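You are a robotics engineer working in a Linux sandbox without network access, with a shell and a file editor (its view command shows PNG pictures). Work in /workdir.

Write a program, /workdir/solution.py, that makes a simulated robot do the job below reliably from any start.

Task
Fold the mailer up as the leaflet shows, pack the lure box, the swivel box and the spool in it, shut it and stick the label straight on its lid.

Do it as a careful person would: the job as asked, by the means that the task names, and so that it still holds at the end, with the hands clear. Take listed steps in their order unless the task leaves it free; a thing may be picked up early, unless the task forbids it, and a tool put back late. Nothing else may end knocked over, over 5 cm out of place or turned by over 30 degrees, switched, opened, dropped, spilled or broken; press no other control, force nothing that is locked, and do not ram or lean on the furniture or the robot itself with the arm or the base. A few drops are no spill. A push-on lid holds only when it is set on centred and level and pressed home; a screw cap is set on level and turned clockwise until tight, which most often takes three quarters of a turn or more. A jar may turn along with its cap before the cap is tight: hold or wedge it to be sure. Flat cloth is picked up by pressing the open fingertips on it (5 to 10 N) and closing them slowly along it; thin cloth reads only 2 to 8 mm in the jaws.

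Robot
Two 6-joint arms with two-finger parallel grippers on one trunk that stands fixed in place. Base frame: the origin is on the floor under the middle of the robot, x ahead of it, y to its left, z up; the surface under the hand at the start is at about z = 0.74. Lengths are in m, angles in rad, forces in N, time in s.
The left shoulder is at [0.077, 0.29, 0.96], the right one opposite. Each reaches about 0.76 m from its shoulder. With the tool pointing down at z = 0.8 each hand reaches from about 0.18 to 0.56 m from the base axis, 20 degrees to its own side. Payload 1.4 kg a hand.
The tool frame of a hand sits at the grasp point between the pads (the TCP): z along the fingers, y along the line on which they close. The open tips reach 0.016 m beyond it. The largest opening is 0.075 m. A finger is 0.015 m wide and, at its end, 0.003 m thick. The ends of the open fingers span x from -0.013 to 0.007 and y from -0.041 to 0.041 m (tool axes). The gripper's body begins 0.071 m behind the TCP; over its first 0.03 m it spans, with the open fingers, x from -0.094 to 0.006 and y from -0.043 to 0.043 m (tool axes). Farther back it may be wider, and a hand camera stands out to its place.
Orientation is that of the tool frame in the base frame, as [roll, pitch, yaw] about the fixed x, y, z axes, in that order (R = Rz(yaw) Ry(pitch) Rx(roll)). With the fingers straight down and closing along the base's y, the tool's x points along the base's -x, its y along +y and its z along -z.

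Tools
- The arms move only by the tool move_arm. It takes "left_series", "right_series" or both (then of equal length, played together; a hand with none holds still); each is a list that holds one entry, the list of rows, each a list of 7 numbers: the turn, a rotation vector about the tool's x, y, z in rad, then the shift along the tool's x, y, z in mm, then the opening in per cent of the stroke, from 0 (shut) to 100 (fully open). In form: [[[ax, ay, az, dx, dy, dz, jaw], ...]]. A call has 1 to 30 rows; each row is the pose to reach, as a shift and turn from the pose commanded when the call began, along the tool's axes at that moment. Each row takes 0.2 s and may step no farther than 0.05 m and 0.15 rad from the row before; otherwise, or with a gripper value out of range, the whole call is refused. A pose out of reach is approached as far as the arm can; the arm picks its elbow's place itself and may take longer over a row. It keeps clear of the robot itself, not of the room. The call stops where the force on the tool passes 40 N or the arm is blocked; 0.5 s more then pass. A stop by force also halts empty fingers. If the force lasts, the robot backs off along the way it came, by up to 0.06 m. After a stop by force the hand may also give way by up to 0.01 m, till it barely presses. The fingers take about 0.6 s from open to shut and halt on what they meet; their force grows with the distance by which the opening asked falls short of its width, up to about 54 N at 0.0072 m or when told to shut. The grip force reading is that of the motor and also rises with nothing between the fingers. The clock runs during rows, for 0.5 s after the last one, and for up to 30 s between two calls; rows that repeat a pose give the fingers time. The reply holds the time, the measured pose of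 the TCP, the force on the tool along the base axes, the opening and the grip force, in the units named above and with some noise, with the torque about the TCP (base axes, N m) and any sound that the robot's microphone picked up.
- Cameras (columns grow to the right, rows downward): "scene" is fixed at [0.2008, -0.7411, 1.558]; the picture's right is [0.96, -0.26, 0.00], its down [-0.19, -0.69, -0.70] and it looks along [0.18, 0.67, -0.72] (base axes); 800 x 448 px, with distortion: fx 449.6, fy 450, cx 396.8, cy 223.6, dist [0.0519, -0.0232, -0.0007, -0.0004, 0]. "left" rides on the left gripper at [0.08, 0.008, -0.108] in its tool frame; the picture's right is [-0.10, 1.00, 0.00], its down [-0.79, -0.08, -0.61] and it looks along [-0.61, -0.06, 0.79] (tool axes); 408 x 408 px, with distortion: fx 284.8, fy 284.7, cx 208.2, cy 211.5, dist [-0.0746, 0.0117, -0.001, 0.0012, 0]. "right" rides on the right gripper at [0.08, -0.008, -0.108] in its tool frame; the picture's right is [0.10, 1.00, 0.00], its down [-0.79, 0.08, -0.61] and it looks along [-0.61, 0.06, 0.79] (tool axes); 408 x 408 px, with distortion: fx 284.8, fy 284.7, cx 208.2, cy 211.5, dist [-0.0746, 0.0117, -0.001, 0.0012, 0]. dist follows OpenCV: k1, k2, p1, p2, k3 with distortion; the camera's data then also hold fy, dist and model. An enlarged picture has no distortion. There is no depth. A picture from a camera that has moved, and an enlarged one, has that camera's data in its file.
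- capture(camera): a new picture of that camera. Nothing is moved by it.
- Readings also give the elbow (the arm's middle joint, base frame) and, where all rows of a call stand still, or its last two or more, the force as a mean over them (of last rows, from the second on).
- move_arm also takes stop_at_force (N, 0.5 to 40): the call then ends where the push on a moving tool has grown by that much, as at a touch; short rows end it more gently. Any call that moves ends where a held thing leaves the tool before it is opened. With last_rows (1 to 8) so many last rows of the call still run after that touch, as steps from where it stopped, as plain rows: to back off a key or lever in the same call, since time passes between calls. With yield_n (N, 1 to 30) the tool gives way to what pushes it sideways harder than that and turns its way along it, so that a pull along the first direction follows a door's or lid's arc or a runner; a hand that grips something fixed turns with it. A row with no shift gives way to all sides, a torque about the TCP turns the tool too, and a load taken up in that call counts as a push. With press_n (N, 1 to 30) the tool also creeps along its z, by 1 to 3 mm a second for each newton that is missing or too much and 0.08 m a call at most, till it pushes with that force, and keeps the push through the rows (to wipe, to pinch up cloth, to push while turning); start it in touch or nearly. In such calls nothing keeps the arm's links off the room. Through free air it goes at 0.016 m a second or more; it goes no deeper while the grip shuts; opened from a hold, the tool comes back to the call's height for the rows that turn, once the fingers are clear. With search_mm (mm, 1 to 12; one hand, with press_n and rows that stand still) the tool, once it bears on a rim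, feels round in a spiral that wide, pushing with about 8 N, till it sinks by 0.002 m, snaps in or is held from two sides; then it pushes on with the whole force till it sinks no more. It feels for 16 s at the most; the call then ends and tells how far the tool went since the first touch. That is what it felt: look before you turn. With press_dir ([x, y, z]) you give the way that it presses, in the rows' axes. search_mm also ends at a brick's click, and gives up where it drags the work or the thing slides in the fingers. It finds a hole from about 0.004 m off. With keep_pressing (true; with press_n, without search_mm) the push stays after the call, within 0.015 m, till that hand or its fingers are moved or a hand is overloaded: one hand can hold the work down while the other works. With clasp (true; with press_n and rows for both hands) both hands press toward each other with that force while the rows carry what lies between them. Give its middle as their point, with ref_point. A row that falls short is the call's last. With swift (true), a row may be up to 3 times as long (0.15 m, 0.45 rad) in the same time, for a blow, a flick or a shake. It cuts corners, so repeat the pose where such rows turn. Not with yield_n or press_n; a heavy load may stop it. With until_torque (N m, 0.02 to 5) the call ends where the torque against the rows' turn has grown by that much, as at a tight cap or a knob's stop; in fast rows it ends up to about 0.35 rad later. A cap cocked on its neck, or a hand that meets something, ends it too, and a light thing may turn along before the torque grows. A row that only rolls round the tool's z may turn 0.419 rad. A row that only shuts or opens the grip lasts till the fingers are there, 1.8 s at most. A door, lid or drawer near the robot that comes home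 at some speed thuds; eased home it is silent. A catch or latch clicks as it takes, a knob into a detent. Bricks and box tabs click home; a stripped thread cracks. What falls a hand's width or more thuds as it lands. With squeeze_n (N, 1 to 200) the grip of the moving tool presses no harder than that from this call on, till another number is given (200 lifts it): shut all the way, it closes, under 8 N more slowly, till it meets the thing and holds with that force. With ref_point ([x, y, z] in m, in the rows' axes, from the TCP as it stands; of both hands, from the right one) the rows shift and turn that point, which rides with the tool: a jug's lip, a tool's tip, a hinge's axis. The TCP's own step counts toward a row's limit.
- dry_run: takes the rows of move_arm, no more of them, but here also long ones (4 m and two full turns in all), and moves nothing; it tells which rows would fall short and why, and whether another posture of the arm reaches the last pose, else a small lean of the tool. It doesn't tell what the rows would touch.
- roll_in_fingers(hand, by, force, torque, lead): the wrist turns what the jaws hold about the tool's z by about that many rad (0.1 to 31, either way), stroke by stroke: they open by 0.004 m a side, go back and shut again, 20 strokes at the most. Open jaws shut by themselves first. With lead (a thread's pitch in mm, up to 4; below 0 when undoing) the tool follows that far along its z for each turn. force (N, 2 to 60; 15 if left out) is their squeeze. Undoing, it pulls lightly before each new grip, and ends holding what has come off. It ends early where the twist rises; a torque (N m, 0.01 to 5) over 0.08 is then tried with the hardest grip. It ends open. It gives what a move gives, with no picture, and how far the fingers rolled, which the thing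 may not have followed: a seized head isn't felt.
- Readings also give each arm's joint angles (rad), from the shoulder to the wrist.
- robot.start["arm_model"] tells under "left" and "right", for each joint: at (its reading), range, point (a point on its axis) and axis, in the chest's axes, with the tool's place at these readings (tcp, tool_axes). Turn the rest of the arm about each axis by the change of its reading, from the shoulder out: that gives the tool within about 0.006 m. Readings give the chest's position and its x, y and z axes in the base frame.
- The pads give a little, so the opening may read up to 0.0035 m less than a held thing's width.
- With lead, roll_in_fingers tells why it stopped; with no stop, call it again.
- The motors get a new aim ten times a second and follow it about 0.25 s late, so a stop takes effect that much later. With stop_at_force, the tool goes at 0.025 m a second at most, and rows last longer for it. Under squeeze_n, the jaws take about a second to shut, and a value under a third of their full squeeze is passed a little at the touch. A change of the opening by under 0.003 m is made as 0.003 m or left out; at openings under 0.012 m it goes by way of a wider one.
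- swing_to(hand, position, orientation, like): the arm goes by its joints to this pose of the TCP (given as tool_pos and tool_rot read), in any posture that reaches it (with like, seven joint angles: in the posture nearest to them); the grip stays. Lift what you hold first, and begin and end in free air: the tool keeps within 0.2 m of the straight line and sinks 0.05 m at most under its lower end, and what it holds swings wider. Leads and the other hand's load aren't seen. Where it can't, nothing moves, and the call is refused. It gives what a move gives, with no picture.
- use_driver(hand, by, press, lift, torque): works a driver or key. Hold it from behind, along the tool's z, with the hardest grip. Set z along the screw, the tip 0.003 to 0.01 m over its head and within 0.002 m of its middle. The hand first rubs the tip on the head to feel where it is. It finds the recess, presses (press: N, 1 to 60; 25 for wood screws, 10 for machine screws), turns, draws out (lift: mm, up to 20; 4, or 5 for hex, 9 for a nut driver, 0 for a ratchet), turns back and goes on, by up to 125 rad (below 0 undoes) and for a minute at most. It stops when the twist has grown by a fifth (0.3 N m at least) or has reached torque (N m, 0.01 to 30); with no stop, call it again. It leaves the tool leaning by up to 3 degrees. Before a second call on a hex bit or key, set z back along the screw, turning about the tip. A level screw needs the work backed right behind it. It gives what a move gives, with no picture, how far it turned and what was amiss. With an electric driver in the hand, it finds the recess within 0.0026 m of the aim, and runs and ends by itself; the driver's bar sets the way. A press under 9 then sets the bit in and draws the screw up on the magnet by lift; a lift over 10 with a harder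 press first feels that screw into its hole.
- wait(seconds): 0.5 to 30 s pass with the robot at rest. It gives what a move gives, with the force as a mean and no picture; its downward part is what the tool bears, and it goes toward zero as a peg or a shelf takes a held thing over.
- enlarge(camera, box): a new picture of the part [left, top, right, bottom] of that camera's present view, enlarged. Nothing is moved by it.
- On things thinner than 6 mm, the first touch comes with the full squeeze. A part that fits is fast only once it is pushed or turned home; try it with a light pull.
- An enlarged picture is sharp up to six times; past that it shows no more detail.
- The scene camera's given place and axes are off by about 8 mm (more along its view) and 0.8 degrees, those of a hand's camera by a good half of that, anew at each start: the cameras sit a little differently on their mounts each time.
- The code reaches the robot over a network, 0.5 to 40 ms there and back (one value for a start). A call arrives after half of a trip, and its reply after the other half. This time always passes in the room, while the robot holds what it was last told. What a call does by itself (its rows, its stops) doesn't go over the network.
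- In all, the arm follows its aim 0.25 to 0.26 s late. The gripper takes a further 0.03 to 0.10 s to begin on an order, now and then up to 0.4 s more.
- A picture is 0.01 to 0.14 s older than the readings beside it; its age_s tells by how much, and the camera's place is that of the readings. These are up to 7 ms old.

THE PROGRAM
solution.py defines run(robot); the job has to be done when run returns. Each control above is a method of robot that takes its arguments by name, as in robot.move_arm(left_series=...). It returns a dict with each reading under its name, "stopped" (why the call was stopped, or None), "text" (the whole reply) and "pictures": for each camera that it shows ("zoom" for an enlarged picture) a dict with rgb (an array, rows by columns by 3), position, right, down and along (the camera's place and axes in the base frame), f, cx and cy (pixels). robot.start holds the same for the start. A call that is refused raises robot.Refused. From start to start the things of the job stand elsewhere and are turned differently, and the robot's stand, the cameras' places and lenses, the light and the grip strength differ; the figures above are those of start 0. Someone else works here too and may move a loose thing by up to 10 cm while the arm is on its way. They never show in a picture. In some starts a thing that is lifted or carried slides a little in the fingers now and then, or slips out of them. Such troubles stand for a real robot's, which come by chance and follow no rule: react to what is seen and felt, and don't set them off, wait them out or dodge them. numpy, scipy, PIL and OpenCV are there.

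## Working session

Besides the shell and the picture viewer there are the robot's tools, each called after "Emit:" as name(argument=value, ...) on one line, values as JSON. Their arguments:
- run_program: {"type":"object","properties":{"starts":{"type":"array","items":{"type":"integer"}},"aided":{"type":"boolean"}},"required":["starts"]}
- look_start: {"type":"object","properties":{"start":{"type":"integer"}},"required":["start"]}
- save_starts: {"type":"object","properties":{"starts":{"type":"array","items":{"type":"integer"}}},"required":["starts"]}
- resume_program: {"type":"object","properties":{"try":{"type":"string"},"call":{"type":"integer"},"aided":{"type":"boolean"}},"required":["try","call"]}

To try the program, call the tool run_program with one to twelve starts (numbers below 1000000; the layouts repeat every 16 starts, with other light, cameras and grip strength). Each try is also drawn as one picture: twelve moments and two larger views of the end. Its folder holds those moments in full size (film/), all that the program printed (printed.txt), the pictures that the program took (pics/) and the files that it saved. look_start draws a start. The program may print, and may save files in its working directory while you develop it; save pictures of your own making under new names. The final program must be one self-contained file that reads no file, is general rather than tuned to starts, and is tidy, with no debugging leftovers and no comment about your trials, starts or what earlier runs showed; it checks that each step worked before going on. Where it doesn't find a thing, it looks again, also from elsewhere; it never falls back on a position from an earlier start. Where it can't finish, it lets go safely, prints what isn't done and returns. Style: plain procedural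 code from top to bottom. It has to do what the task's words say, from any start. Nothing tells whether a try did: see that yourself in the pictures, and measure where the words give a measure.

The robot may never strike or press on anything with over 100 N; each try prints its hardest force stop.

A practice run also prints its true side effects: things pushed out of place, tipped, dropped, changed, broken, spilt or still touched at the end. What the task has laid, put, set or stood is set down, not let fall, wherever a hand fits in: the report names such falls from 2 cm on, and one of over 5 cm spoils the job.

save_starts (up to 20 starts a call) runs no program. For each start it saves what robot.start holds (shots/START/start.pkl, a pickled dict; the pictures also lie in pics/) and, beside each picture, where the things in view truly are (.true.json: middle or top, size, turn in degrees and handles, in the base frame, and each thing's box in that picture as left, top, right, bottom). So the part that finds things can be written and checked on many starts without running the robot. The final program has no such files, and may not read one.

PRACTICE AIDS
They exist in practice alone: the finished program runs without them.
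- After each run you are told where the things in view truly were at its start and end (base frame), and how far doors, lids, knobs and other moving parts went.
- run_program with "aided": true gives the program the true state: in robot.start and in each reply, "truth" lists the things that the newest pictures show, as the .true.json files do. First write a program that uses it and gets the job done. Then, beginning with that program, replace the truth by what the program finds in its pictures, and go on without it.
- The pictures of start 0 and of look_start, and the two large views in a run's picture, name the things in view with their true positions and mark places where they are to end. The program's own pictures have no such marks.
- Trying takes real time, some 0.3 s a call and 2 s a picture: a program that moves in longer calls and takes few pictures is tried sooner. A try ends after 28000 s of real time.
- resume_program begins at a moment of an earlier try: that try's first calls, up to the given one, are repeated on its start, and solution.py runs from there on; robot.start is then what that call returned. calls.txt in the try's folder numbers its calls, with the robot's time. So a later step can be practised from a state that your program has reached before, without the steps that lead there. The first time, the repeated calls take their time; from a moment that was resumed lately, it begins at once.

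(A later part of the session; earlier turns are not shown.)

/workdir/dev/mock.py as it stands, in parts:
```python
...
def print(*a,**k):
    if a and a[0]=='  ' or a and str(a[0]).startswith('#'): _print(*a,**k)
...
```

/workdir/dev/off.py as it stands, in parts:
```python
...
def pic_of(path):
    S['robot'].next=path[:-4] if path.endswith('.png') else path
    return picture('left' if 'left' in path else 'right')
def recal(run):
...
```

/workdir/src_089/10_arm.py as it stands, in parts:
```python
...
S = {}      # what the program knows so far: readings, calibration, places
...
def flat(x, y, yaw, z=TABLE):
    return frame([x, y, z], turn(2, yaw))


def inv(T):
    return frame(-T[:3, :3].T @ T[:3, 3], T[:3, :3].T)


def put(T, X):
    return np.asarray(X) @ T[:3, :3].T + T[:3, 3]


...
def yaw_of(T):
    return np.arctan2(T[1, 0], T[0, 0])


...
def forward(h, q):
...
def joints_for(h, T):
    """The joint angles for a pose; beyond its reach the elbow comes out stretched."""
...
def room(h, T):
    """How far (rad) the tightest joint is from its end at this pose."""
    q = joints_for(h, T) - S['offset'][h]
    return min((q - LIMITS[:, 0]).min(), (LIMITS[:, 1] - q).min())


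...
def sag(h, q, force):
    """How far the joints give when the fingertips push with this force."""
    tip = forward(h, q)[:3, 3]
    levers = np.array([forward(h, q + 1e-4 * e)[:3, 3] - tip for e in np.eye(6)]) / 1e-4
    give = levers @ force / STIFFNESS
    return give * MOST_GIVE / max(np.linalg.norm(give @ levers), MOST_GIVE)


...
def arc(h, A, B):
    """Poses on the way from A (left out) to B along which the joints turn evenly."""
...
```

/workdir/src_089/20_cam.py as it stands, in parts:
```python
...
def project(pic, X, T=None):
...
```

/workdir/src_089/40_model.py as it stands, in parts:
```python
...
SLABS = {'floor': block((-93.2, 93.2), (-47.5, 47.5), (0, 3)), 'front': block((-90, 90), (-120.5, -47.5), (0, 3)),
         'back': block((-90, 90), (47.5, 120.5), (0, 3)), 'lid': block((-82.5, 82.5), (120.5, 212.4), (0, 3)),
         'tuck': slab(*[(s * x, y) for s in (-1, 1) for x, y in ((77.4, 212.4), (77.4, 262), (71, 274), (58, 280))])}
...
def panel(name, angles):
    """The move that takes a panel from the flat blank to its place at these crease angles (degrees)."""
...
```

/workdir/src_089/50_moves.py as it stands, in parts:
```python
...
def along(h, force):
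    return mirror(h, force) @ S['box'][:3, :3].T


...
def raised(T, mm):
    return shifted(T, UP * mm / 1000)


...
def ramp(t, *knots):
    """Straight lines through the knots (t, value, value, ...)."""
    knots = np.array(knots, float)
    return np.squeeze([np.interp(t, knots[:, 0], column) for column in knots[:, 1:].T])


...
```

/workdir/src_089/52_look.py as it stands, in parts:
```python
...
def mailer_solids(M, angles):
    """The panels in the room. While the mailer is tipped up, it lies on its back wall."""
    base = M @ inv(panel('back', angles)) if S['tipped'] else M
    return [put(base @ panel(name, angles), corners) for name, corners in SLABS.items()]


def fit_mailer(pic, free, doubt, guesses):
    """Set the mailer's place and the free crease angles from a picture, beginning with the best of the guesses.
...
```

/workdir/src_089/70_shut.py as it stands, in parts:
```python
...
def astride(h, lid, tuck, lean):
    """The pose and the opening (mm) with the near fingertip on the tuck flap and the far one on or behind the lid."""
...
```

View /tmp/m.png

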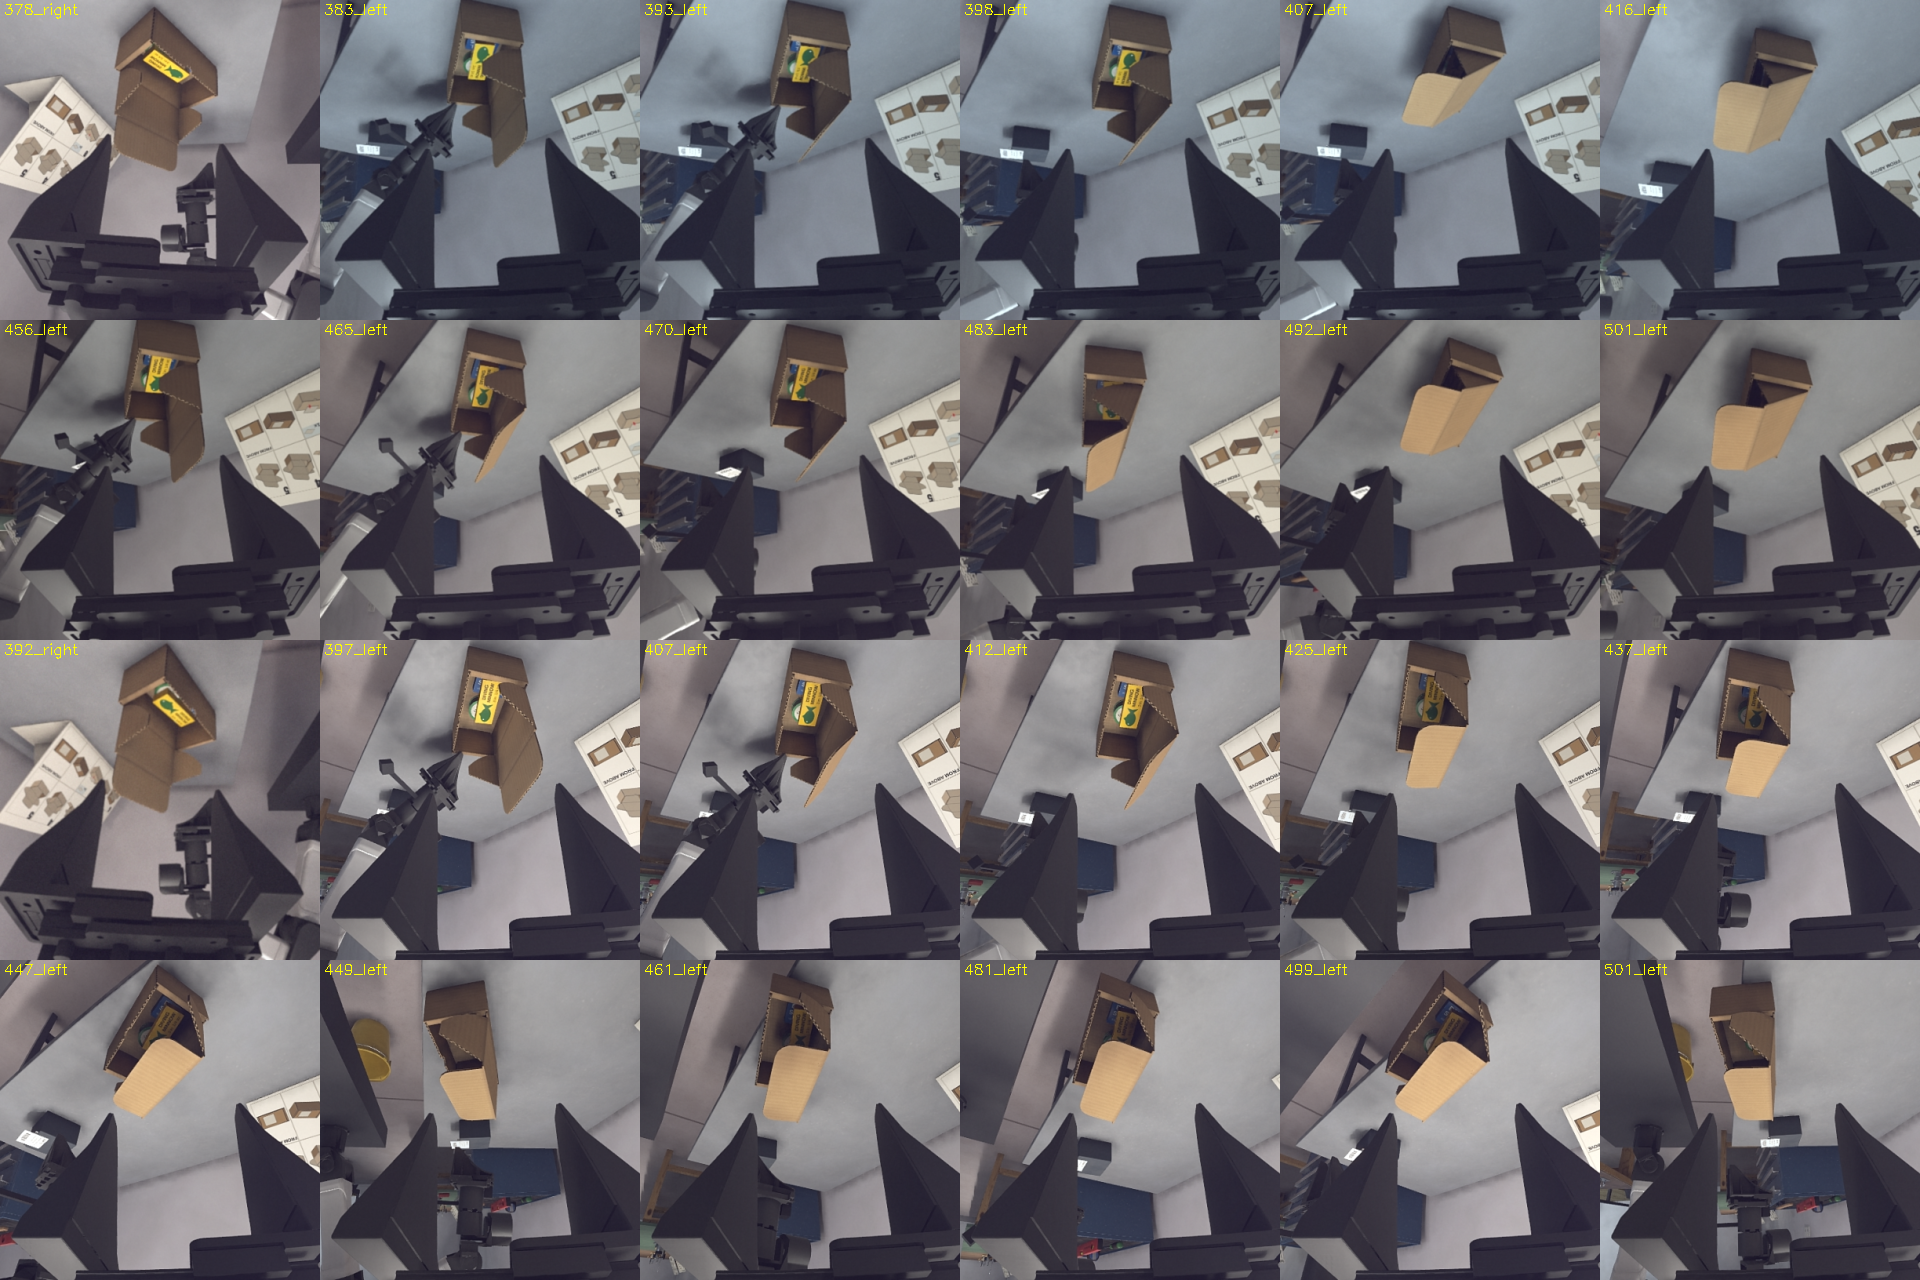

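```bash
cd /workdir; for r in runs/084_start*; do echo $r; grep -A14 "pinched:" $r/out.txt | grep -v "^shift" | sed -E 's/ (l|r)(fe|be|O|T|I|o|t|i)~?=-?[0-9]+//g' | cut -c1-150 | tr '\n' '|' | cut -c1-900; echo; done
```

```text
runs/084_start32
[340] pinched: M(502,59,741,y-64,t0) F=90 B=89 Lid=1 lW=92 rW=91|[0.1 0.4 0.9] 0.0021|[342] tuck: M(503,59,741,y-64,t0) F=90 B~=88 Lid=6 Tuck=77 lW=92 rW=91|76 [ 2.2  1.4 -0.1]|  [349] look l 0.94 M(500,55,-65) err(-1,0,-0.2) Lid=4/4 Tuck=38/39|== T 352 728|  [354] look l 0.98 M(502,54,-65) err(-2,-1,-0.3) Lid=4/4 Tuck=38/39|[359] in: M(504,58,741,y-65,t0) F=90 B=91 Lid=49 Tuck=134 lW=92 rW=91|[3.7 5.7 2.1] 0.0432|[361] pulled: M(504,58,741,y-65,t0) F=90 B=91 Lid=57 Tuck=132 lW=92 rW=91|1.5 [ 3.3  2.8 -0.7]|[363] pulled: M(504,58,741,y-65,t0) F=90 B=91 Lid=61 Tuck=130 lW=92 rW=91|2.47966793242676 [ 3.2  0.2 -3.5]|[365] pulled: M(504,58,741,y-65,t0) F=90 B=91 Lid=67 Tuck=129 lW=92 rW=91|3.1280893186034135 [ 3.4 -2.1 -6.6]|

runs/084_start33
[390] pinched: M(422,-45,741,y-80,t0) F=90 B=90 Lid=2 Tuck=-1 lW=90 rW=90|[ 0.9  0.2 -2.8] 0.0022|[392] tuck: M(422,-45,742,y-81,t0) F=90 B~=90 Lid=7 Tuck=76 lW=90 rW=90|76 [ 2.2  1.5 -0.6]|  [399] look l 0.92 M(423,-45,-81) err(3,1,-0.6) Lid=7/6 Tuck=36/38|== T 402 804|  [404] look l 0.97 M(426,-47,-81) err(1,-1,-0.9) Lid=7/6 Tuck=36/38|[409] in: M(424,-46,741,y-81,t0) F=90 B=91 Lid=72 Tuck=114 lW=90 rW=90|[ 3.8 -7.2 -8.4] 0.0436|[411] down: M(423,-45,741,y-81,t0) F=89 B=91 Lid=92 Tuck=88 lW=90 rW=90|[ 3.   7.5 -4.1]|  [415] look l 0.95 M(426,-47,-81) err(1,-1,-0.7) Lid=137/92 Tuck=96/88|== shut 415 828|  ! 419 None ['every row is in reach']|  label (12, 35) 4.5 0.0004 [-1.2 -1.4  2.6]|

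runs/084_start34

runs/084_start35
[385] pinched: M(456,36,741,y-61,t0) F=90 B=90 Lid=2 Tuck=-1 lW=92 rW=92|[0.6 1.4 1.2] 0.0023|[387] tuck: M(455,34,741,y-59,t0) F=90 B~=89 Lid=3 Tuck=80 lW=92 rW=92|76 [ 4.7  2.  -0.1]|  [394] look l 0.91 M(457,33,-61) err(2,3,-0.2) Lid=4/4 Tuck=38/40|== T 397 787|  [399] look l 0.95 M(463,32,-60) err(-2,-1,-0.7) Lid=5/4 Tuck=38/40|[404] in: M(458,34,741,y-60,t0) F=90 B=91 Lid=56 Tuck=127 lW=92 rW=92|[ 4.1 -0.1  0.3] 0.0435|[406] pulled: M(458,34,741,y-60,t0) F=90 B=91 Lid=65 Tuck=124 lW=92 rW=92|0.8065767347012536 [ 4.5 -3.7 -4.9]|[408] down: M(459,37,741,y-61,t0) F=89 B=91 Lid=92 Tuck=88 lW=92 rW=92|[ 6.7  3.9 -4.1]|  [412] look l 0.82 M(461,36,-61) err(2,2,-1.4) Lid=119/91 Tuck=91/88|== shut 412 813|

runs/084_start36
[356] pinched: M(499,30,742,y-61,t0) F=90 B=89 Lid=2 Tuck=-1 lW=90 rW=91|[ 0.9 -0.  -1.5] 0.0022|[358] tuck: M(500,29,742,y-62,t0) F=90 B~=89 Lid=7 Tuck=76 lW=90 rW=91|76 [2.  2.6 1.5]|  [365] look l 0.94 M(491,32,-61) err(0,-1,-0.4) Lid=6/6 Tuck=37/38|== T 368 753|  [370] look l 0.98 M(492,31,-61) err(-1,-2,-0.6) Lid=6/6 Tuck=37/38|[375] in: M(502,29,741,y-62,t0) F=90 B=91 Lid=48 Tuck=131 lW=90 rW=91|[2.9 4.2 4.7] 0.0448|[377] pulled: M(502,29,741,y-62,t0) F=90 B=91 Lid=54 Tuck=129 lW=90 rW=91|1.3516706281040405 [2.9 1.5 2.1]|[379] pulled: M(502,29,741,y-62,t0) F=90 B=91 Lid=60 Tuck=126 lW=90 rW=91|2.1657236955930808 [ 2.6 -1.6 -1.3]|[381] pulled: M(501,29,741,y-62,t0) F=90 B=91 Lid=65 Tuck=124 lW=90 rW=91|2.5960483831418264 [ 2.8 -3.2 -3.6]|

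runs/084_start38
[342] pinched: M(495,58,741,y-63,t0) F=90 B=89 Lid=2 Tuck=-1 lW=91 rW=92|[ 1.  -0.9 -0.7] 0.0021|[344] tuck: M(496,57,742,y-63,t0) F=90 B~=89 Lid=7 Tuck=78 lW=91 rW=92|78 [2.2 1.2 0.8]|  [351] look l 0.94 M(498,44,-65) err(1,-0,0.4) Lid=6/5 Tuck=38/39|== T 354 718|  [356] look l 0.99 M(501,43,-65) err(-1,-2,0.2) Lid=5/5 Tuck=38/39|[361] in: M(498,57,741,y-63,t0) F=90 B=91 Lid=50 Tuck=130 lW=91 rW=92|[3.1 2.5 6.1] 0.0435|[363] pulled: M(498,57,741,y-63,t0) F=90 B=91 Lid=63 Tuck=126 lW=91 rW=92|1.1399073092073337 [ 3.6 -2.2 -2. ]|[365] down: M(500,59,741,y-64,t0) F=89 B=91 Lid=92 Tuck=88 lW=91 rW=92|[ 3.7  6.2 -1.8]|  [369] look l 1.00 M(503,45,-66) err(-0,-2,0.1) Lid=130/91 Tuck=87/89|== shut 369 744|

runs/084_start39
[394] pinched: M(462,1,742,y-60,t0) F=90 B=89 lW=92 rW=92|[ 0.2  0.3 -0.8] 0.0023|[396] tuck: M(464,-1,742,y-60,t0) F=90 B~=89 Lid=8 Tuck=76 lW=92 rW=92|76 [1.1 0.4 0.6]|  [403] look l 0.96 M(463,7,-59) err(-4,-2,0.2) Lid=6/6 Tuck=36/38|== T 406 803|  [408] look l 0.99 M(463,8,-59) err(-3,-2,-0.0) Lid=6/6 Tuck=37/38|[413] in: M(466,-1,741,y-61,t0) F=90 B=91 Lid=56 Tuck=128 lW=92 rW=92|[ 2.8 -0.3  1.7] 0.0429|[415] pulled: M(466,-1,741,y-61,t0) F=90 B=91 Lid=63 Tuck=126 lW=92 rW=92|0.7889866054330916 [ 2.8 -3.5 -2.2]|[417] down: M(470,1,741,y-61,t0) F=89 B=91 Lid=92 Tuck=88 lW=92 rW=92|[ 2.8  5.4 -2.3]|  [421] look l 0.98 M(468,9,-59) err(-3,-1,-0.6) Lid=131/91 Tuck=90/88|== shut 421 830|

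runs/084_start40

runs/084_start42
[361] pinched: M(479,-23,742,y-61,t0) F=90 B=89 lW=89 rW=92|[ 1.5 -0.4 -2. ] 0.0022|[363] tuck: M(479,-25,742,y-60,t0) F=90 B~=89 Lid=4 Tuck=83 lW=89 rW=92|78 [2.8 3.6 0.6]|  [370] look l 0.91 M(476,-10,-59) err(-1,-2,-0.2) Lid=5/4 Tuck=40/41|== T 373 748|  [375] look l 0.96 M(477,-11,-59) err(-2,-2,-0.6) Lid=5/4 Tuck=40/41|[380] in: M(482,-25,741,y-61,t0) F=90 B=91 Lid=44 Tuck=136 lW=89 rW=91|[2.1 5.2 4.4] 0.0431|[382] pulled: M(482,-25,741,y-61,t0) F=90 B=91 Lid=46 Tuck=136 lW=89 rW=91|1.4803346242683728 [1.9 3.5 3.2]|[384] pulled: M(482,-25,741,y-61,t0) F=90 B=91 Lid=50 Tuck=135 lW=89 rW=91|2.5417506196474626 [2.  2.2 1.7]|[386] pulled: M(482,-25,741,y-61,t0) F=90 B=91 Lid=57 Tuck=132 lW=89 rW=91|3.2 [ 2.1 -1.1 -1.5]|

runs/084_start43
[385] pinched: M(480,29,741,y-64,t0) F=90 B=90 Lid=2 Tuck=-1 lW=91 rW=91|[1.1 0.9 1.3] 0.0021|[387] tuck: M(481,28,742,y-65,t0) F=90 B~=90 Lid=7 Tuck=76 lW=91 rW=91|76 [ 2.4  1.6 -1.2]|  [394] look l 0.93 M(481,38,-63) err(1,1,-0.9) Lid=6/4 Tuck=36/38|== T 397 812|  [399] look l 0.98 M(483,37,-63) err(-0,-0,-1.1) Lid=6/4 Tuck=36/38|[404] in: M(482,28,741,y-65,t0) F=90 B=91 Lid=70 Tuck=116 lW=91 rW=90|[ 3.9 -4.7 -5.3] 0.043|[406] down: M(481,29,741,y-65,t0) F=89 B=91 Lid=92 Tuck=88 lW=91 rW=90|[ 3.3  9.2 -2.7]|  [410] look l 0.98 M(484,37,-63) err(-2,-0,-0.5) Lid=130/92 Tuck=98/88|== shut 410 836|  ! 414 None ['every row is in reach']|  label (12, 35) 4.5 0.0003 [-0.3 -1.   1.2]|

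runs/084_start44
[413] pinched: M(475,66,742,y-61,t0) F=90 B=90 Lid=3 Tuck=-3 lW=89 rW=90|[ 1.  -0.6 -0.5] 0.0022|[415] tuck: M(475,65,742,y-61,t0) F=90 B~=90 Lid=7 Tuck=76 lW=89 rW=90|76 [ 1.4  1.8 -2.2]|  [422] look l 0.91 M(476,63,-62) err(7,2,-0.3) Lid=7/4 Tuck=35/38|== T 425 848|  [427] look l 0.97 M(479,61,-62) err(4,0,-0.6) Lid=6/4 Tuck=35/38|[432] in: M(477,66,741,y-62,t0) F=90 B=91 Lid=70 Tuck=108 lW=89 rW=90|[ 3.  -6.8 -5.1] 0.0447|[434] down: M(475,66,741,y-61,t0) F=89 B=91 Lid=92 Tuck=88 lW=89 rW=90|[ 2.7  7.7 -2.4]|  [438] look l 0.95 M(479,62,-62) err(3,0,-0.6) Lid=139/92 Tuck=99/88|== shut 438 873|  ! 442 None ['every row is in reach']|  label (12, 35) 4.5 0.0003 [ 1.5 -0.8 -0.2]|

runs/084_start46
[386] pinched: M(426,-43,741,y-82,t0) F=90 B=90 Lid=1 lW=90 rW=91|[0.3 0.3 0.8] 0.0023|[388] tuck: M(426,-44,742,y-82,t0) F=90 B~=90 Lid=6 Tuck=78 lW=90 rW=91|76 [1.5 0.7 0.9]|  [395] look l 0.94 M(417,-53,-84) err(2,-0,0.3) Lid=5/4 Tuck=37/39|== T 398 783|  [400] look l 0.97 M(418,-55,-84) err(1,-1,0.2) Lid=4/4 Tuck=37/39|[405] in: M(427,-45,741,y-82,t0) F=90 B=91 Lid=50 Tuck=131 lW=90 rW=91|[3.9 3.1 4. ] 0.0435|[407] pulled: M(427,-45,741,y-82,t0) F=90 B=91 Lid=60 Tuck=128 lW=90 rW=91|1.213475531227587 [ 4.4 -0.6 -1.2]|[409] pulled: M(427,-45,741,y-82,t0) F=90 B=91 Lid=64 Tuck=126 lW=90 rW=91|1.7592116964589097 [ 4.5 -2.5 -4.1]|[411] down: M(429,-44,741,y-82,t0) F=89 B=91 Lid=92 Tuck=88 lW=90 rW=91|[ 3.9  5.5 -2.6]|
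```

```bash
cd /workdir; cat > /tmp/t6.py <<'EOF'
exec(open('/workdir/dev/off.py').read())
_fs=fit_shape
def fit_shape(*a,**k):
    r=_fs(*a,**k); S['share']=r[1]; return r
ims=[]
for k,names,box in ((128,('383','393','398','407'),(0.498,0.059,-63)),(131,('456','470','483','492'),(0.473,0.031,-61)),(126,('397','412','425','437'),(0.44,-0.06,-66))):
    fs=recal(f'089_start{k}')
    ang={'back':90,('wing',1):92,('wing',-1):92,('back ear',-1):90,('back ear',1):90,'front':90}
    for s in(-1,1): ang.update({('outer',s):90,('top',s):83,('inner',s):97,('front ear',s):90})
    S['box']=flat(box[0],box[1],np.radians(box[2]))
    for n in names:
        pic=pic_of(f'/workdir/runs/089_start{k}/pics/{n}_left'); S['angles']=dict(ang)
        states = [dict(lid=lid, tuck=tuck) for lid, tuck in ((2,0),(6, 35), (25, 70), (50, 56), (55, 110), (72, 98), (90, 90))]
        fit_mailer(pic,('lid','tuck'),2.5,states); fit_mailer(pic,('lid','tuck'),1,({},))
        print(k,n,round(S['share'],2),(S['box'][:2,3]*1000).round(),np.degrees(yaw_of(S['box'])).round(1),round(S['angles'].get('lid',0)),round(S['angles'].get('tuck',0)))
        im=cv2.resize(pic['rgb'][...,::-1].copy(),None,fx=2.2,fy=2.2,interpolation=cv2.INTER_CUBIC); im=np.uint8(255*(im/255)**0.7)
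        for nm,X in zip(SLABS,mailer_solids(S['box'],S['angles'])):
            if nm in('lid','tuck','front'): cv2.polylines(im,[cv2.convexHull(np.int32(2.2*project(pic,X)+0.6))],True,(0,255,0),1)
        ims.append(im[:480,230:680])
cv2.imwrite('/tmp/m.png',np.vstack([np.hstack(ims[i:i+4]) for i in (0,4,8)]))
EOF
python3 /tmp/t6.py
```

```text
cal True
128 383 0.92 [465.  40.] -59.6 2 0
128 393 0.91 [467.  42.] -59.7 5 37
128 398 0.94 [468.  42.] -59.6 6 37
128 407 0.92 [492.  50.] -65.1 53 43
cal True
131 456 0.96 [456.  45.] -59.2 3 -1
131 470 0.97 [461.  43.] -59.4 7 35
131 483 0.94 [448.  20.] -54.9 19 39
131 492 0.96 [475.  31.] -61.5 54 32
cal True
126 397 0.97 [420. -26.] -67.6 -3 1
126 412 1.0 [423. -26.] -67.1 2 38
126 425 0.49 [423. -26.] -67.1 0 0
126 437 0.5 [423. -26.] -67.1 0 0
```

View /tmp/m.png

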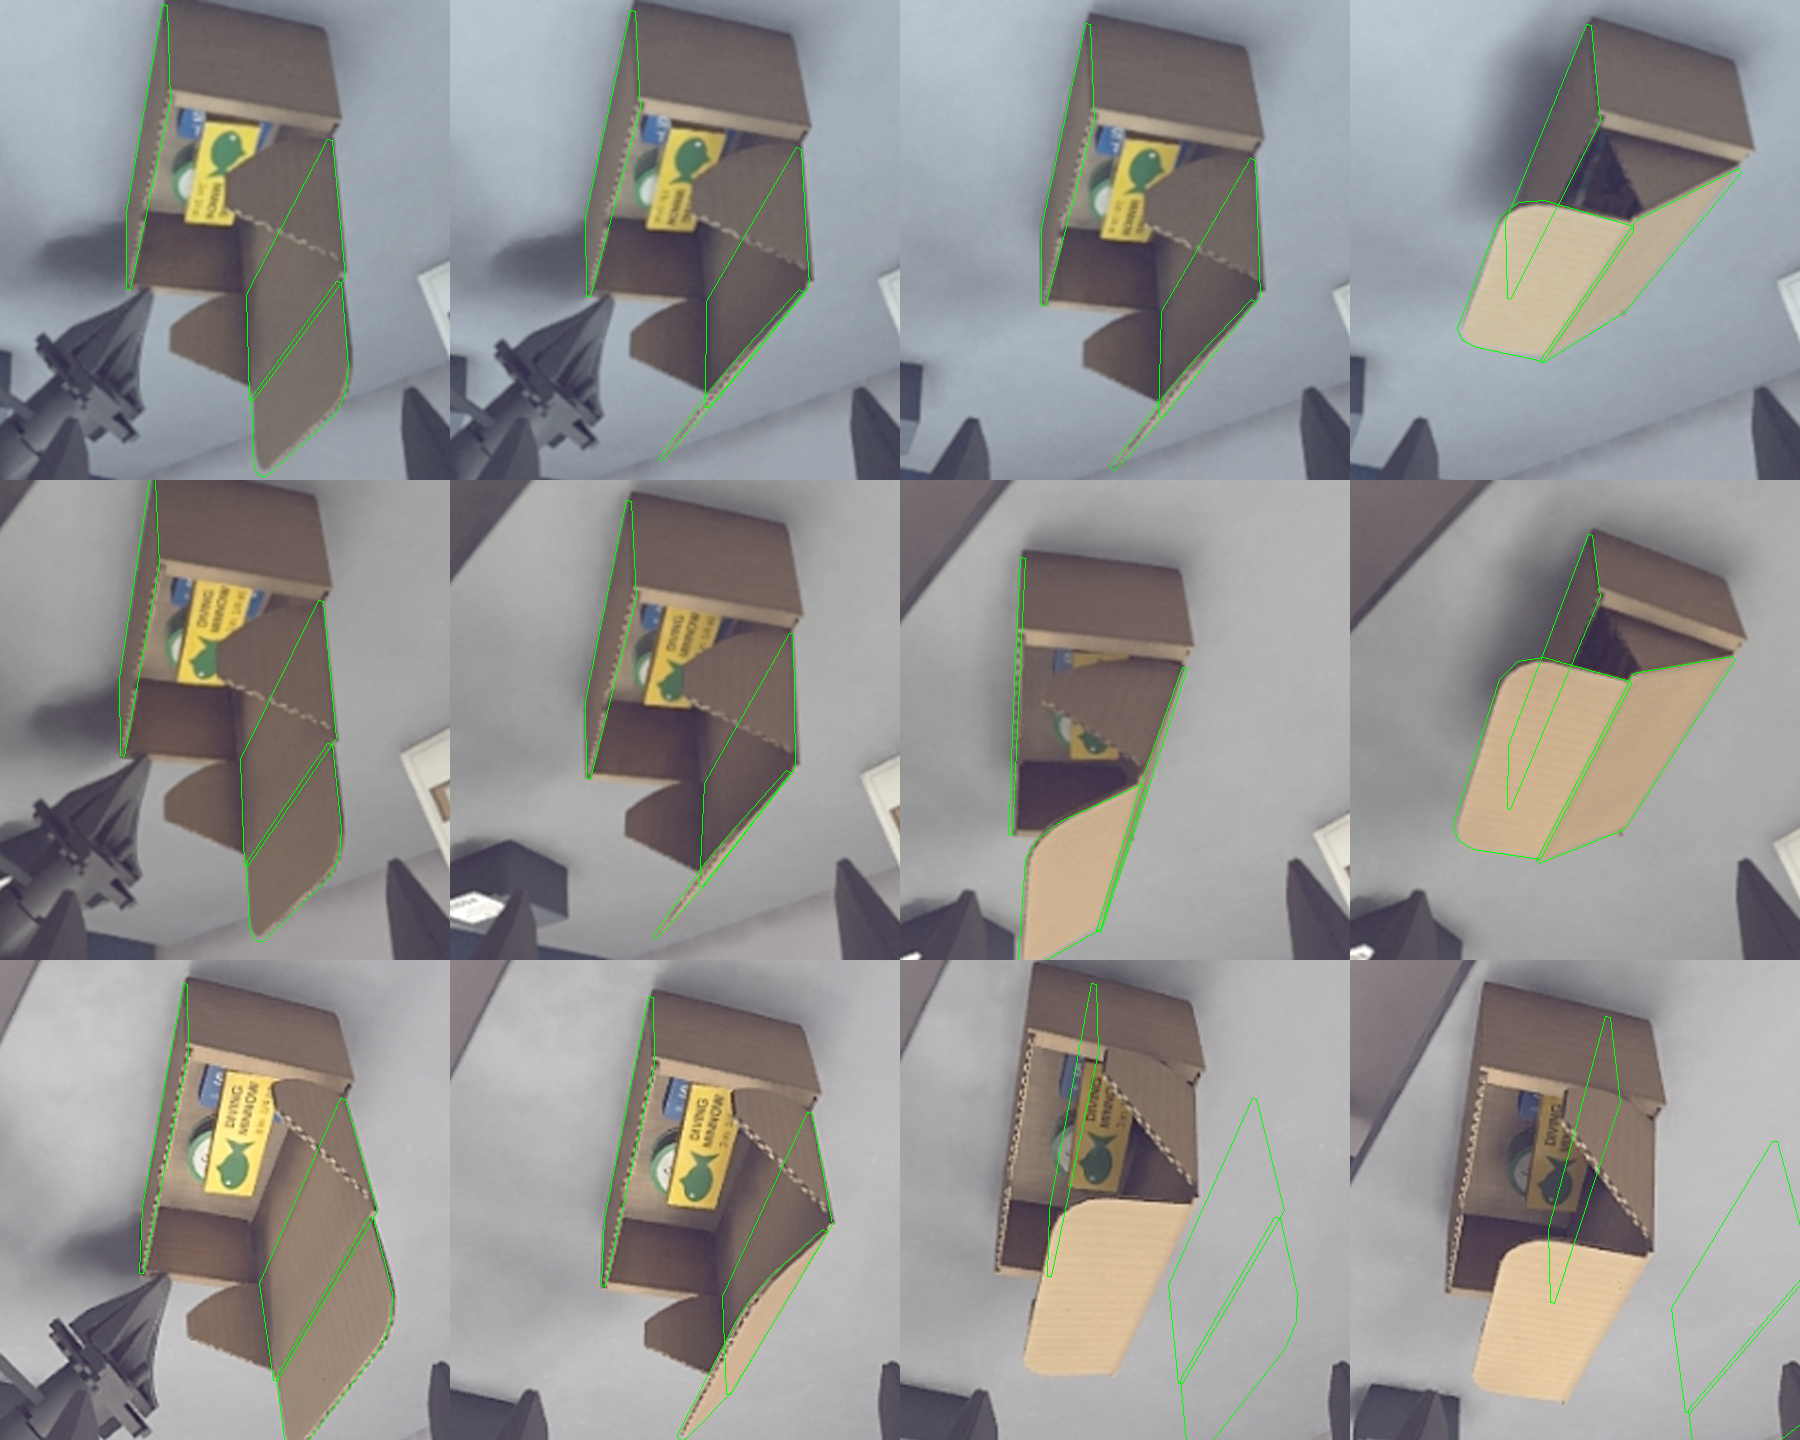

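```bash
cd /workdir; cat > /tmp/t7.py <<'EOF'
exec(open('/workdir/dev/off.py').read())
for k,n,box,lid,tuck in ((128,'398',(0.468,0.042,-59.6),6,37),(131,'470',(0.461,0.043,-59.4),7,35),(131,'483',(0.448,0.020,-54.9),19,39),(126,'412',(0.423,-0.026,-67),2,38)):
    fs=recal(f'089_start{k}'); h='left'
    print(k,np.degrees(S['offset'][h]).round(1))
    S['box']=flat(box[0],box[1],np.radians(box[2]))
    pic=pic_of(f'/workdir/runs/089_start{k}/pics/{n}_left')
    A=pic['hand']; T,w=astride(h,lid,tuck-8,10)
    B=raised(T,40)
    F=panel('tuck',dict(back=90,lid=lid,tuck=tuck))
    print('flap tip',(1000*put(F,[0,0.28,0])).round(),'width',w)
    for P in arc(h,A,B)[-9::1]+[T]:
        tips=1000*put(inv(S['box'])@P,[[0,-w/2000,0],[0,w/2000,0]])
        print('  ',tips.round().tolist(),round(room(h,P),2),joints_for(h,P).round(2))
    held=min(lid,36)
    knots = [(0, lid, tuck - 8, 10, 0, 0), (2, lid + 1, tuck, 10, 0, 0), (6, max(lid, 8), max(tuck + 8, 55), 10, 0.6, 3),
             (10, max(lid - 6, 7), max(tuck + 18, 75), 10, 2.4, 6), (15, max(held, 7), 100, 10, 2.4, 5.5),
             (19, max(held, 10), 121, 12, 1.2, 4.7), (25, 40, 124, 19, 0.1, 4.8), (30, 62, 124, 26, -0.2, 5.5)]
    if n in('398','483'):
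      for t in range(0,31,2):
        p=ramp(t,*knots); P,w=astride(h,*p[:3]); q=joints_for(h,P); f=along(h,[0,p[3],-p[4]])
        Q=forward(h,q+sag(h,q,f+1e-9))
        tips=1000*put(inv(S['box'])@P,[[0,-w/2000,0],[0,w/2000,0]]); i=tips[:,1].argmin()
        print('   t',t,tips[i].round(),tips[1-i].round(),'give',(1000*(Q-P)[:3,3]@S['box'][:3,:3]).round())
EOF
python3 /tmp/t7.py | cut -c1-150 | head -90
```

```text
cal True
128 [ 0.3 -0.3  0.9 -0.6 -1.2  1. ]
flap tip [  0.  -7. 216.] width 70.0
   [[-154.0, -72.0, 297.0], [-174.0, -5.0, 299.0]] 0.51 [ 0.38 -0.16  1.74  1.02  1.4  -0.34]
   [[-137.0, -60.0, 298.0], [-154.0, 8.0, 301.0]] 0.5 [ 0.39 -0.06  1.64  1.03  1.41 -0.37]
   [[-120.0, -47.0, 297.0], [-134.0, 21.0, 302.0]] 0.49 [ 0.41  0.03  1.55  1.04  1.42 -0.4 ]
   [[-102.0, -35.0, 293.0], [-114.0, 33.0, 299.0]] 0.48 [ 0.42  0.12  1.46  1.05  1.43 -0.43]
   [[-84.0, -24.0, 287.0], [-94.0, 45.0, 295.0]] 0.47 [ 0.43  0.22  1.36  1.06  1.44 -0.46]
   [[-66.0, -13.0, 279.0], [-73.0, 56.0, 288.0]] 0.46 [ 0.44  0.31  1.27  1.07  1.45 -0.49]
   [[-48.0, -3.0, 269.0], [-53.0, 66.0, 279.0]] 0.44 [ 0.45  0.41  1.17  1.08  1.46 -0.52]
   [[-31.0, 6.0, 257.0], [-34.0, 76.0, 268.0]] 0.43 [ 0.46  0.5   1.08  1.09  1.47 -0.55]
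   [[-15.0, 15.0, 243.0], [-15.0, 84.0, 256.0]] 0.42 [ 0.48  0.59  0.98  1.1   1.48 -0.58]
   [[-15.0, 15.0, 203.0], [-15.0, 84.0, 216.0]] 0.6 [ 0.48  0.57  1.19  0.93  1.48 -0.58]
   t 0 [-15.  15. 203.] [-15.  84. 216.] give [0. 0. 0.]
   t 2 [-15.   8. 199.] [-15.  76. 211.] give [0. 0. 0.]
   t 4 [-15.   2. 194.] [-15.  71. 206.] give [-4. -1. -6.]
   t 6 [-15.  -3. 188.] [-15.  66. 200.] give [ -7.  -1. -13.]
   t 8 [-15.  -6. 181.] [-15.  63. 193.] give [-11.   1. -18.]
   t 10 [-15.  -7. 174.] [-15.  62. 186.] give [-16.   4. -23.]
   t 12 [-15.  -8. 167.] [-15.  52. 177.] give [-16.   4. -22.]
   t 14 [-15.  -7. 159.] [-15.  43. 168.] give [-15.   4. -21.]
   t 16 [-15.  -6. 151.] [-15.  38. 159.] give [-15.   3. -20.]
   t 18 [-15.  -5. 142.] [-15.  37. 150.] give [-14.  -0. -19.]
   t 20 [-15.  -8. 133.] [-15.  31. 142.] give [-14.  -3. -19.]
   t 22 [-15. -17. 123.] [-15.  22. 133.] give [-15.  -6. -20.]
   t 24 [-15. -23. 111.] [-15.  15. 124.] give [-16.  -8. -21.]
   t 26 [-15. -28. 100.] [-15.  10. 114.] give [-17. -10. -22.]
   t 28 [-15. -31.  90.] [-15.   8. 106.] give [-19. -11. -24.]
   t 30 [-15. -32.  78.] [-15.   8.  97.] give [-20. -13. -25.]
cal True
131 [-0.2 -0.   0.5 -1.2 -0.1  3.5]
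flap tip [  0.  -8. 217.] width 70.0
   [[-145.0, -65.0, 299.0], [-162.0, 3.0, 303.0]] 0.49 [ 0.4  -0.14  1.71  1.02  1.41 -0.36]
   [[-129.0, -53.0, 299.0], [-144.0, 15.0, 304.0]] 0.49 [ 0.41 -0.05  1.63  1.03  1.42 -0.39]
   [[-112.0, -42.0, 296.0], [-125.0, 26.0, 303.0]] 0.48 [ 0.42  0.04  1.54  1.04  1.43 -0.41]
   [[-96.0, -31.0, 292.0], [-107.0, 37.0, 299.0]] 0.47 [ 0.43  0.12  1.46  1.04  1.44 -0.44]
   [[-79.0, -21.0, 286.0], [-88.0, 48.0, 294.0]] 0.46 [ 0.44  0.21  1.38  1.05  1.45 -0.47]
   [[-62.0, -11.0, 278.0], [-69.0, 58.0, 287.0]] 0.46 [ 0.45  0.3   1.29  1.06  1.46 -0.49]
   [[-46.0, -2.0, 268.0], [-51.0, 67.0, 279.0]] 0.45 [ 0.46  0.38  1.21  1.07  1.46 -0.52]
   [[-30.0, 6.0, 257.0], [-33.0, 75.0, 268.0]] 0.44 [ 0.47  0.47  1.13  1.07  1.47 -0.55]
   [[-15.0, 14.0, 244.0], [-15.0, 83.0, 256.0]] 0.43 [ 0.48  0.56  1.05  1.08  1.48 -0.57]
   [[-15.0, 14.0, 204.0], [-15.0, 83.0, 216.0]] 0.61 [ 0.48  0.53  1.24  0.91  1.48 -0.57]
cal True
131 [-0.2 -0.   0.5 -1.2 -0.1  3.5]
flap tip [  0. -39. 198.] width 70.0
   [[-162.0, -46.0, 290.0], [-178.0, 22.0, 292.0]] 0.4 [ 0.47 -0.07  1.65  1.12  1.49 -0.24]
   [[-144.0, -39.0, 287.0], [-158.0, 29.0, 290.0]] 0.41 [ 0.49 -0.01  1.6   1.1   1.5  -0.26]
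   [[-125.0, -34.0, 283.0], [-137.0, 35.0, 287.0]] 0.43 [ 0.5   0.06  1.54  1.08  1.51 -0.28]
   [[-107.0, -29.0, 277.0], [-117.0, 40.0, 283.0]] 0.45 [ 0.52  0.13  1.49  1.07  1.52 -0.3 ]
   [[-88.0, -24.0, 270.0], [-96.0, 45.0, 277.0]] 0.46 [ 0.54  0.2   1.43  1.05  1.53 -0.31]
   [[-70.0, -21.0, 262.0], [-76.0, 49.0, 271.0]] 0.48 [ 0.56  0.27  1.38  1.03  1.54 -0.33]
   [[-51.0, -18.0, 253.0], [-55.0, 51.0, 263.0]] 0.5 [ 0.58  0.34  1.32  1.02  1.55 -0.35]
   [[-33.0, -16.0, 243.0], [-35.0, 53.0, 254.0]] 0.52 [ 0.59  0.41  1.27  1.    1.56 -0.37]
   [[-15.0, -15.0, 232.0], [-15.0, 54.0, 244.0]] 0.53 [ 0.61  0.48  1.21  0.98  1.58 -0.39]
   [[-15.0, -15.0, 192.0], [-15.0, 54.0, 204.0]] 0.69 [ 0.61  0.47  1.38  0.82  1.58 -0.39]
   t 0 [-15. -15. 192.] [-15.  54. 204.] give [0. 0. 0.]
   t 2 [-15. -20. 186.] [-15.  49. 198.] give [0. 0. 0.]
   t 4 [-15. -23. 181.] [-15.  46. 193.] give [-4. -0. -6.]
   t 6 [-15. -24. 176.] [-15.  45. 188.] give [ -8.  -0. -12.]
   t 8 [-15. -21. 172.] [-15.  48. 184.] give [-13.   3. -18.]
   t 10 [-15. -17. 168.] [-15.  52. 180.] give [-17.   5. -23.]
   t 12 [-15. -21. 158.] [-15.  39. 168.] give [-17.   6. -22.]
   t 14 [-15. -22. 147.] [-15.  28. 156.] give [-17.   6. -21.]
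   t 16 [-15. -20. 139.] [-15.  24. 147.] give [-17.   5. -20.]
   t 18 [-15. -15. 132.] [-15.  26. 141.] give [-16.   1. -19.]
   t 20 [-15. -15. 126.] [-15.  24. 135.] give [-15.  -1. -19.]
   t 22 [-15. -20. 118.] [-15.  19. 129.] give [-16.  -3. -19.]
   t 24 [-15. -24. 110.] [-15.  14. 122.] give [-16.  -6. -20.]
   t 26 [-15. -28. 100.] [-15.  10. 114.] give [-17.  -7. -21.]
   t 28 [-15. -31.  90.] [-15.   8. 106.] give [-18.  -8. -23.]
   t 30 [-15. -32.  78.] [-15.   8.  97.] give [-19.  -9. -24.]
cal True
126 [ 2.   0.2  0.3 -0.9 -0.5 -3.1]
flap tip [  0.   2. 219.] width 70.0
   [[-136.0, -73.0, 324.0], [-156.0, -6.0, 325.0]] 0.2 [ 0.64  0.1   1.33  1.32  1.49 -0.22]
   [[-120.0, -60.0, 318.0], [-137.0, 7.0, 321.0]] 0.23 [ 0.64  0.17  1.27  1.29  1.49 -0.27]
   [[-104.0, -48.0, 311.0], [-119.0, 20.0, 315.0]] 0.25 [ 0.64  0.23  1.22  1.27  1.49 -0.31]
   [[-88.0, -36.0, 303.0], [-101.0, 33.0, 308.0]] 0.27 [ 0.64  0.3   1.17  1.25  1.49 -0.35]
   [[-73.0, -24.0, 293.0], [-83.0, 45.0, 300.0]] 0.29 [ 0.63  0.37  1.12  1.23  1.49 -0.39]
   [[-57.0, -12.0, 283.0], [-65.0, 58.0, 291.0]] 0.32 [ 0.63  0.44  1.06  1.2   1.49 -0.43]
   [[-43.0, 0.0, 271.0], [-48.0, 69.0, 280.0]] 0.34 [ 0.63  0.5   1.01  1.18  1.49 -0.47]
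   [[-29.0, 12.0, 259.0], [-31.0, 81.0, 269.0]] 0.36 [ 0.63  0.57  0.96  1.16  1.49 -0.52]
   [[-15.0, 23.0, 245.0], [-15.0, 92.0, 257.0]] 0.38 [ 0.63  0.64  0.9   1.14  1.49 -0.56]
   [[-15.0, 23.0, 205.0], [-15.0, 92.0, 217.0]] 0.57 [ 0.63  0.6   1.13  0.95  1.49 -0.56]
```

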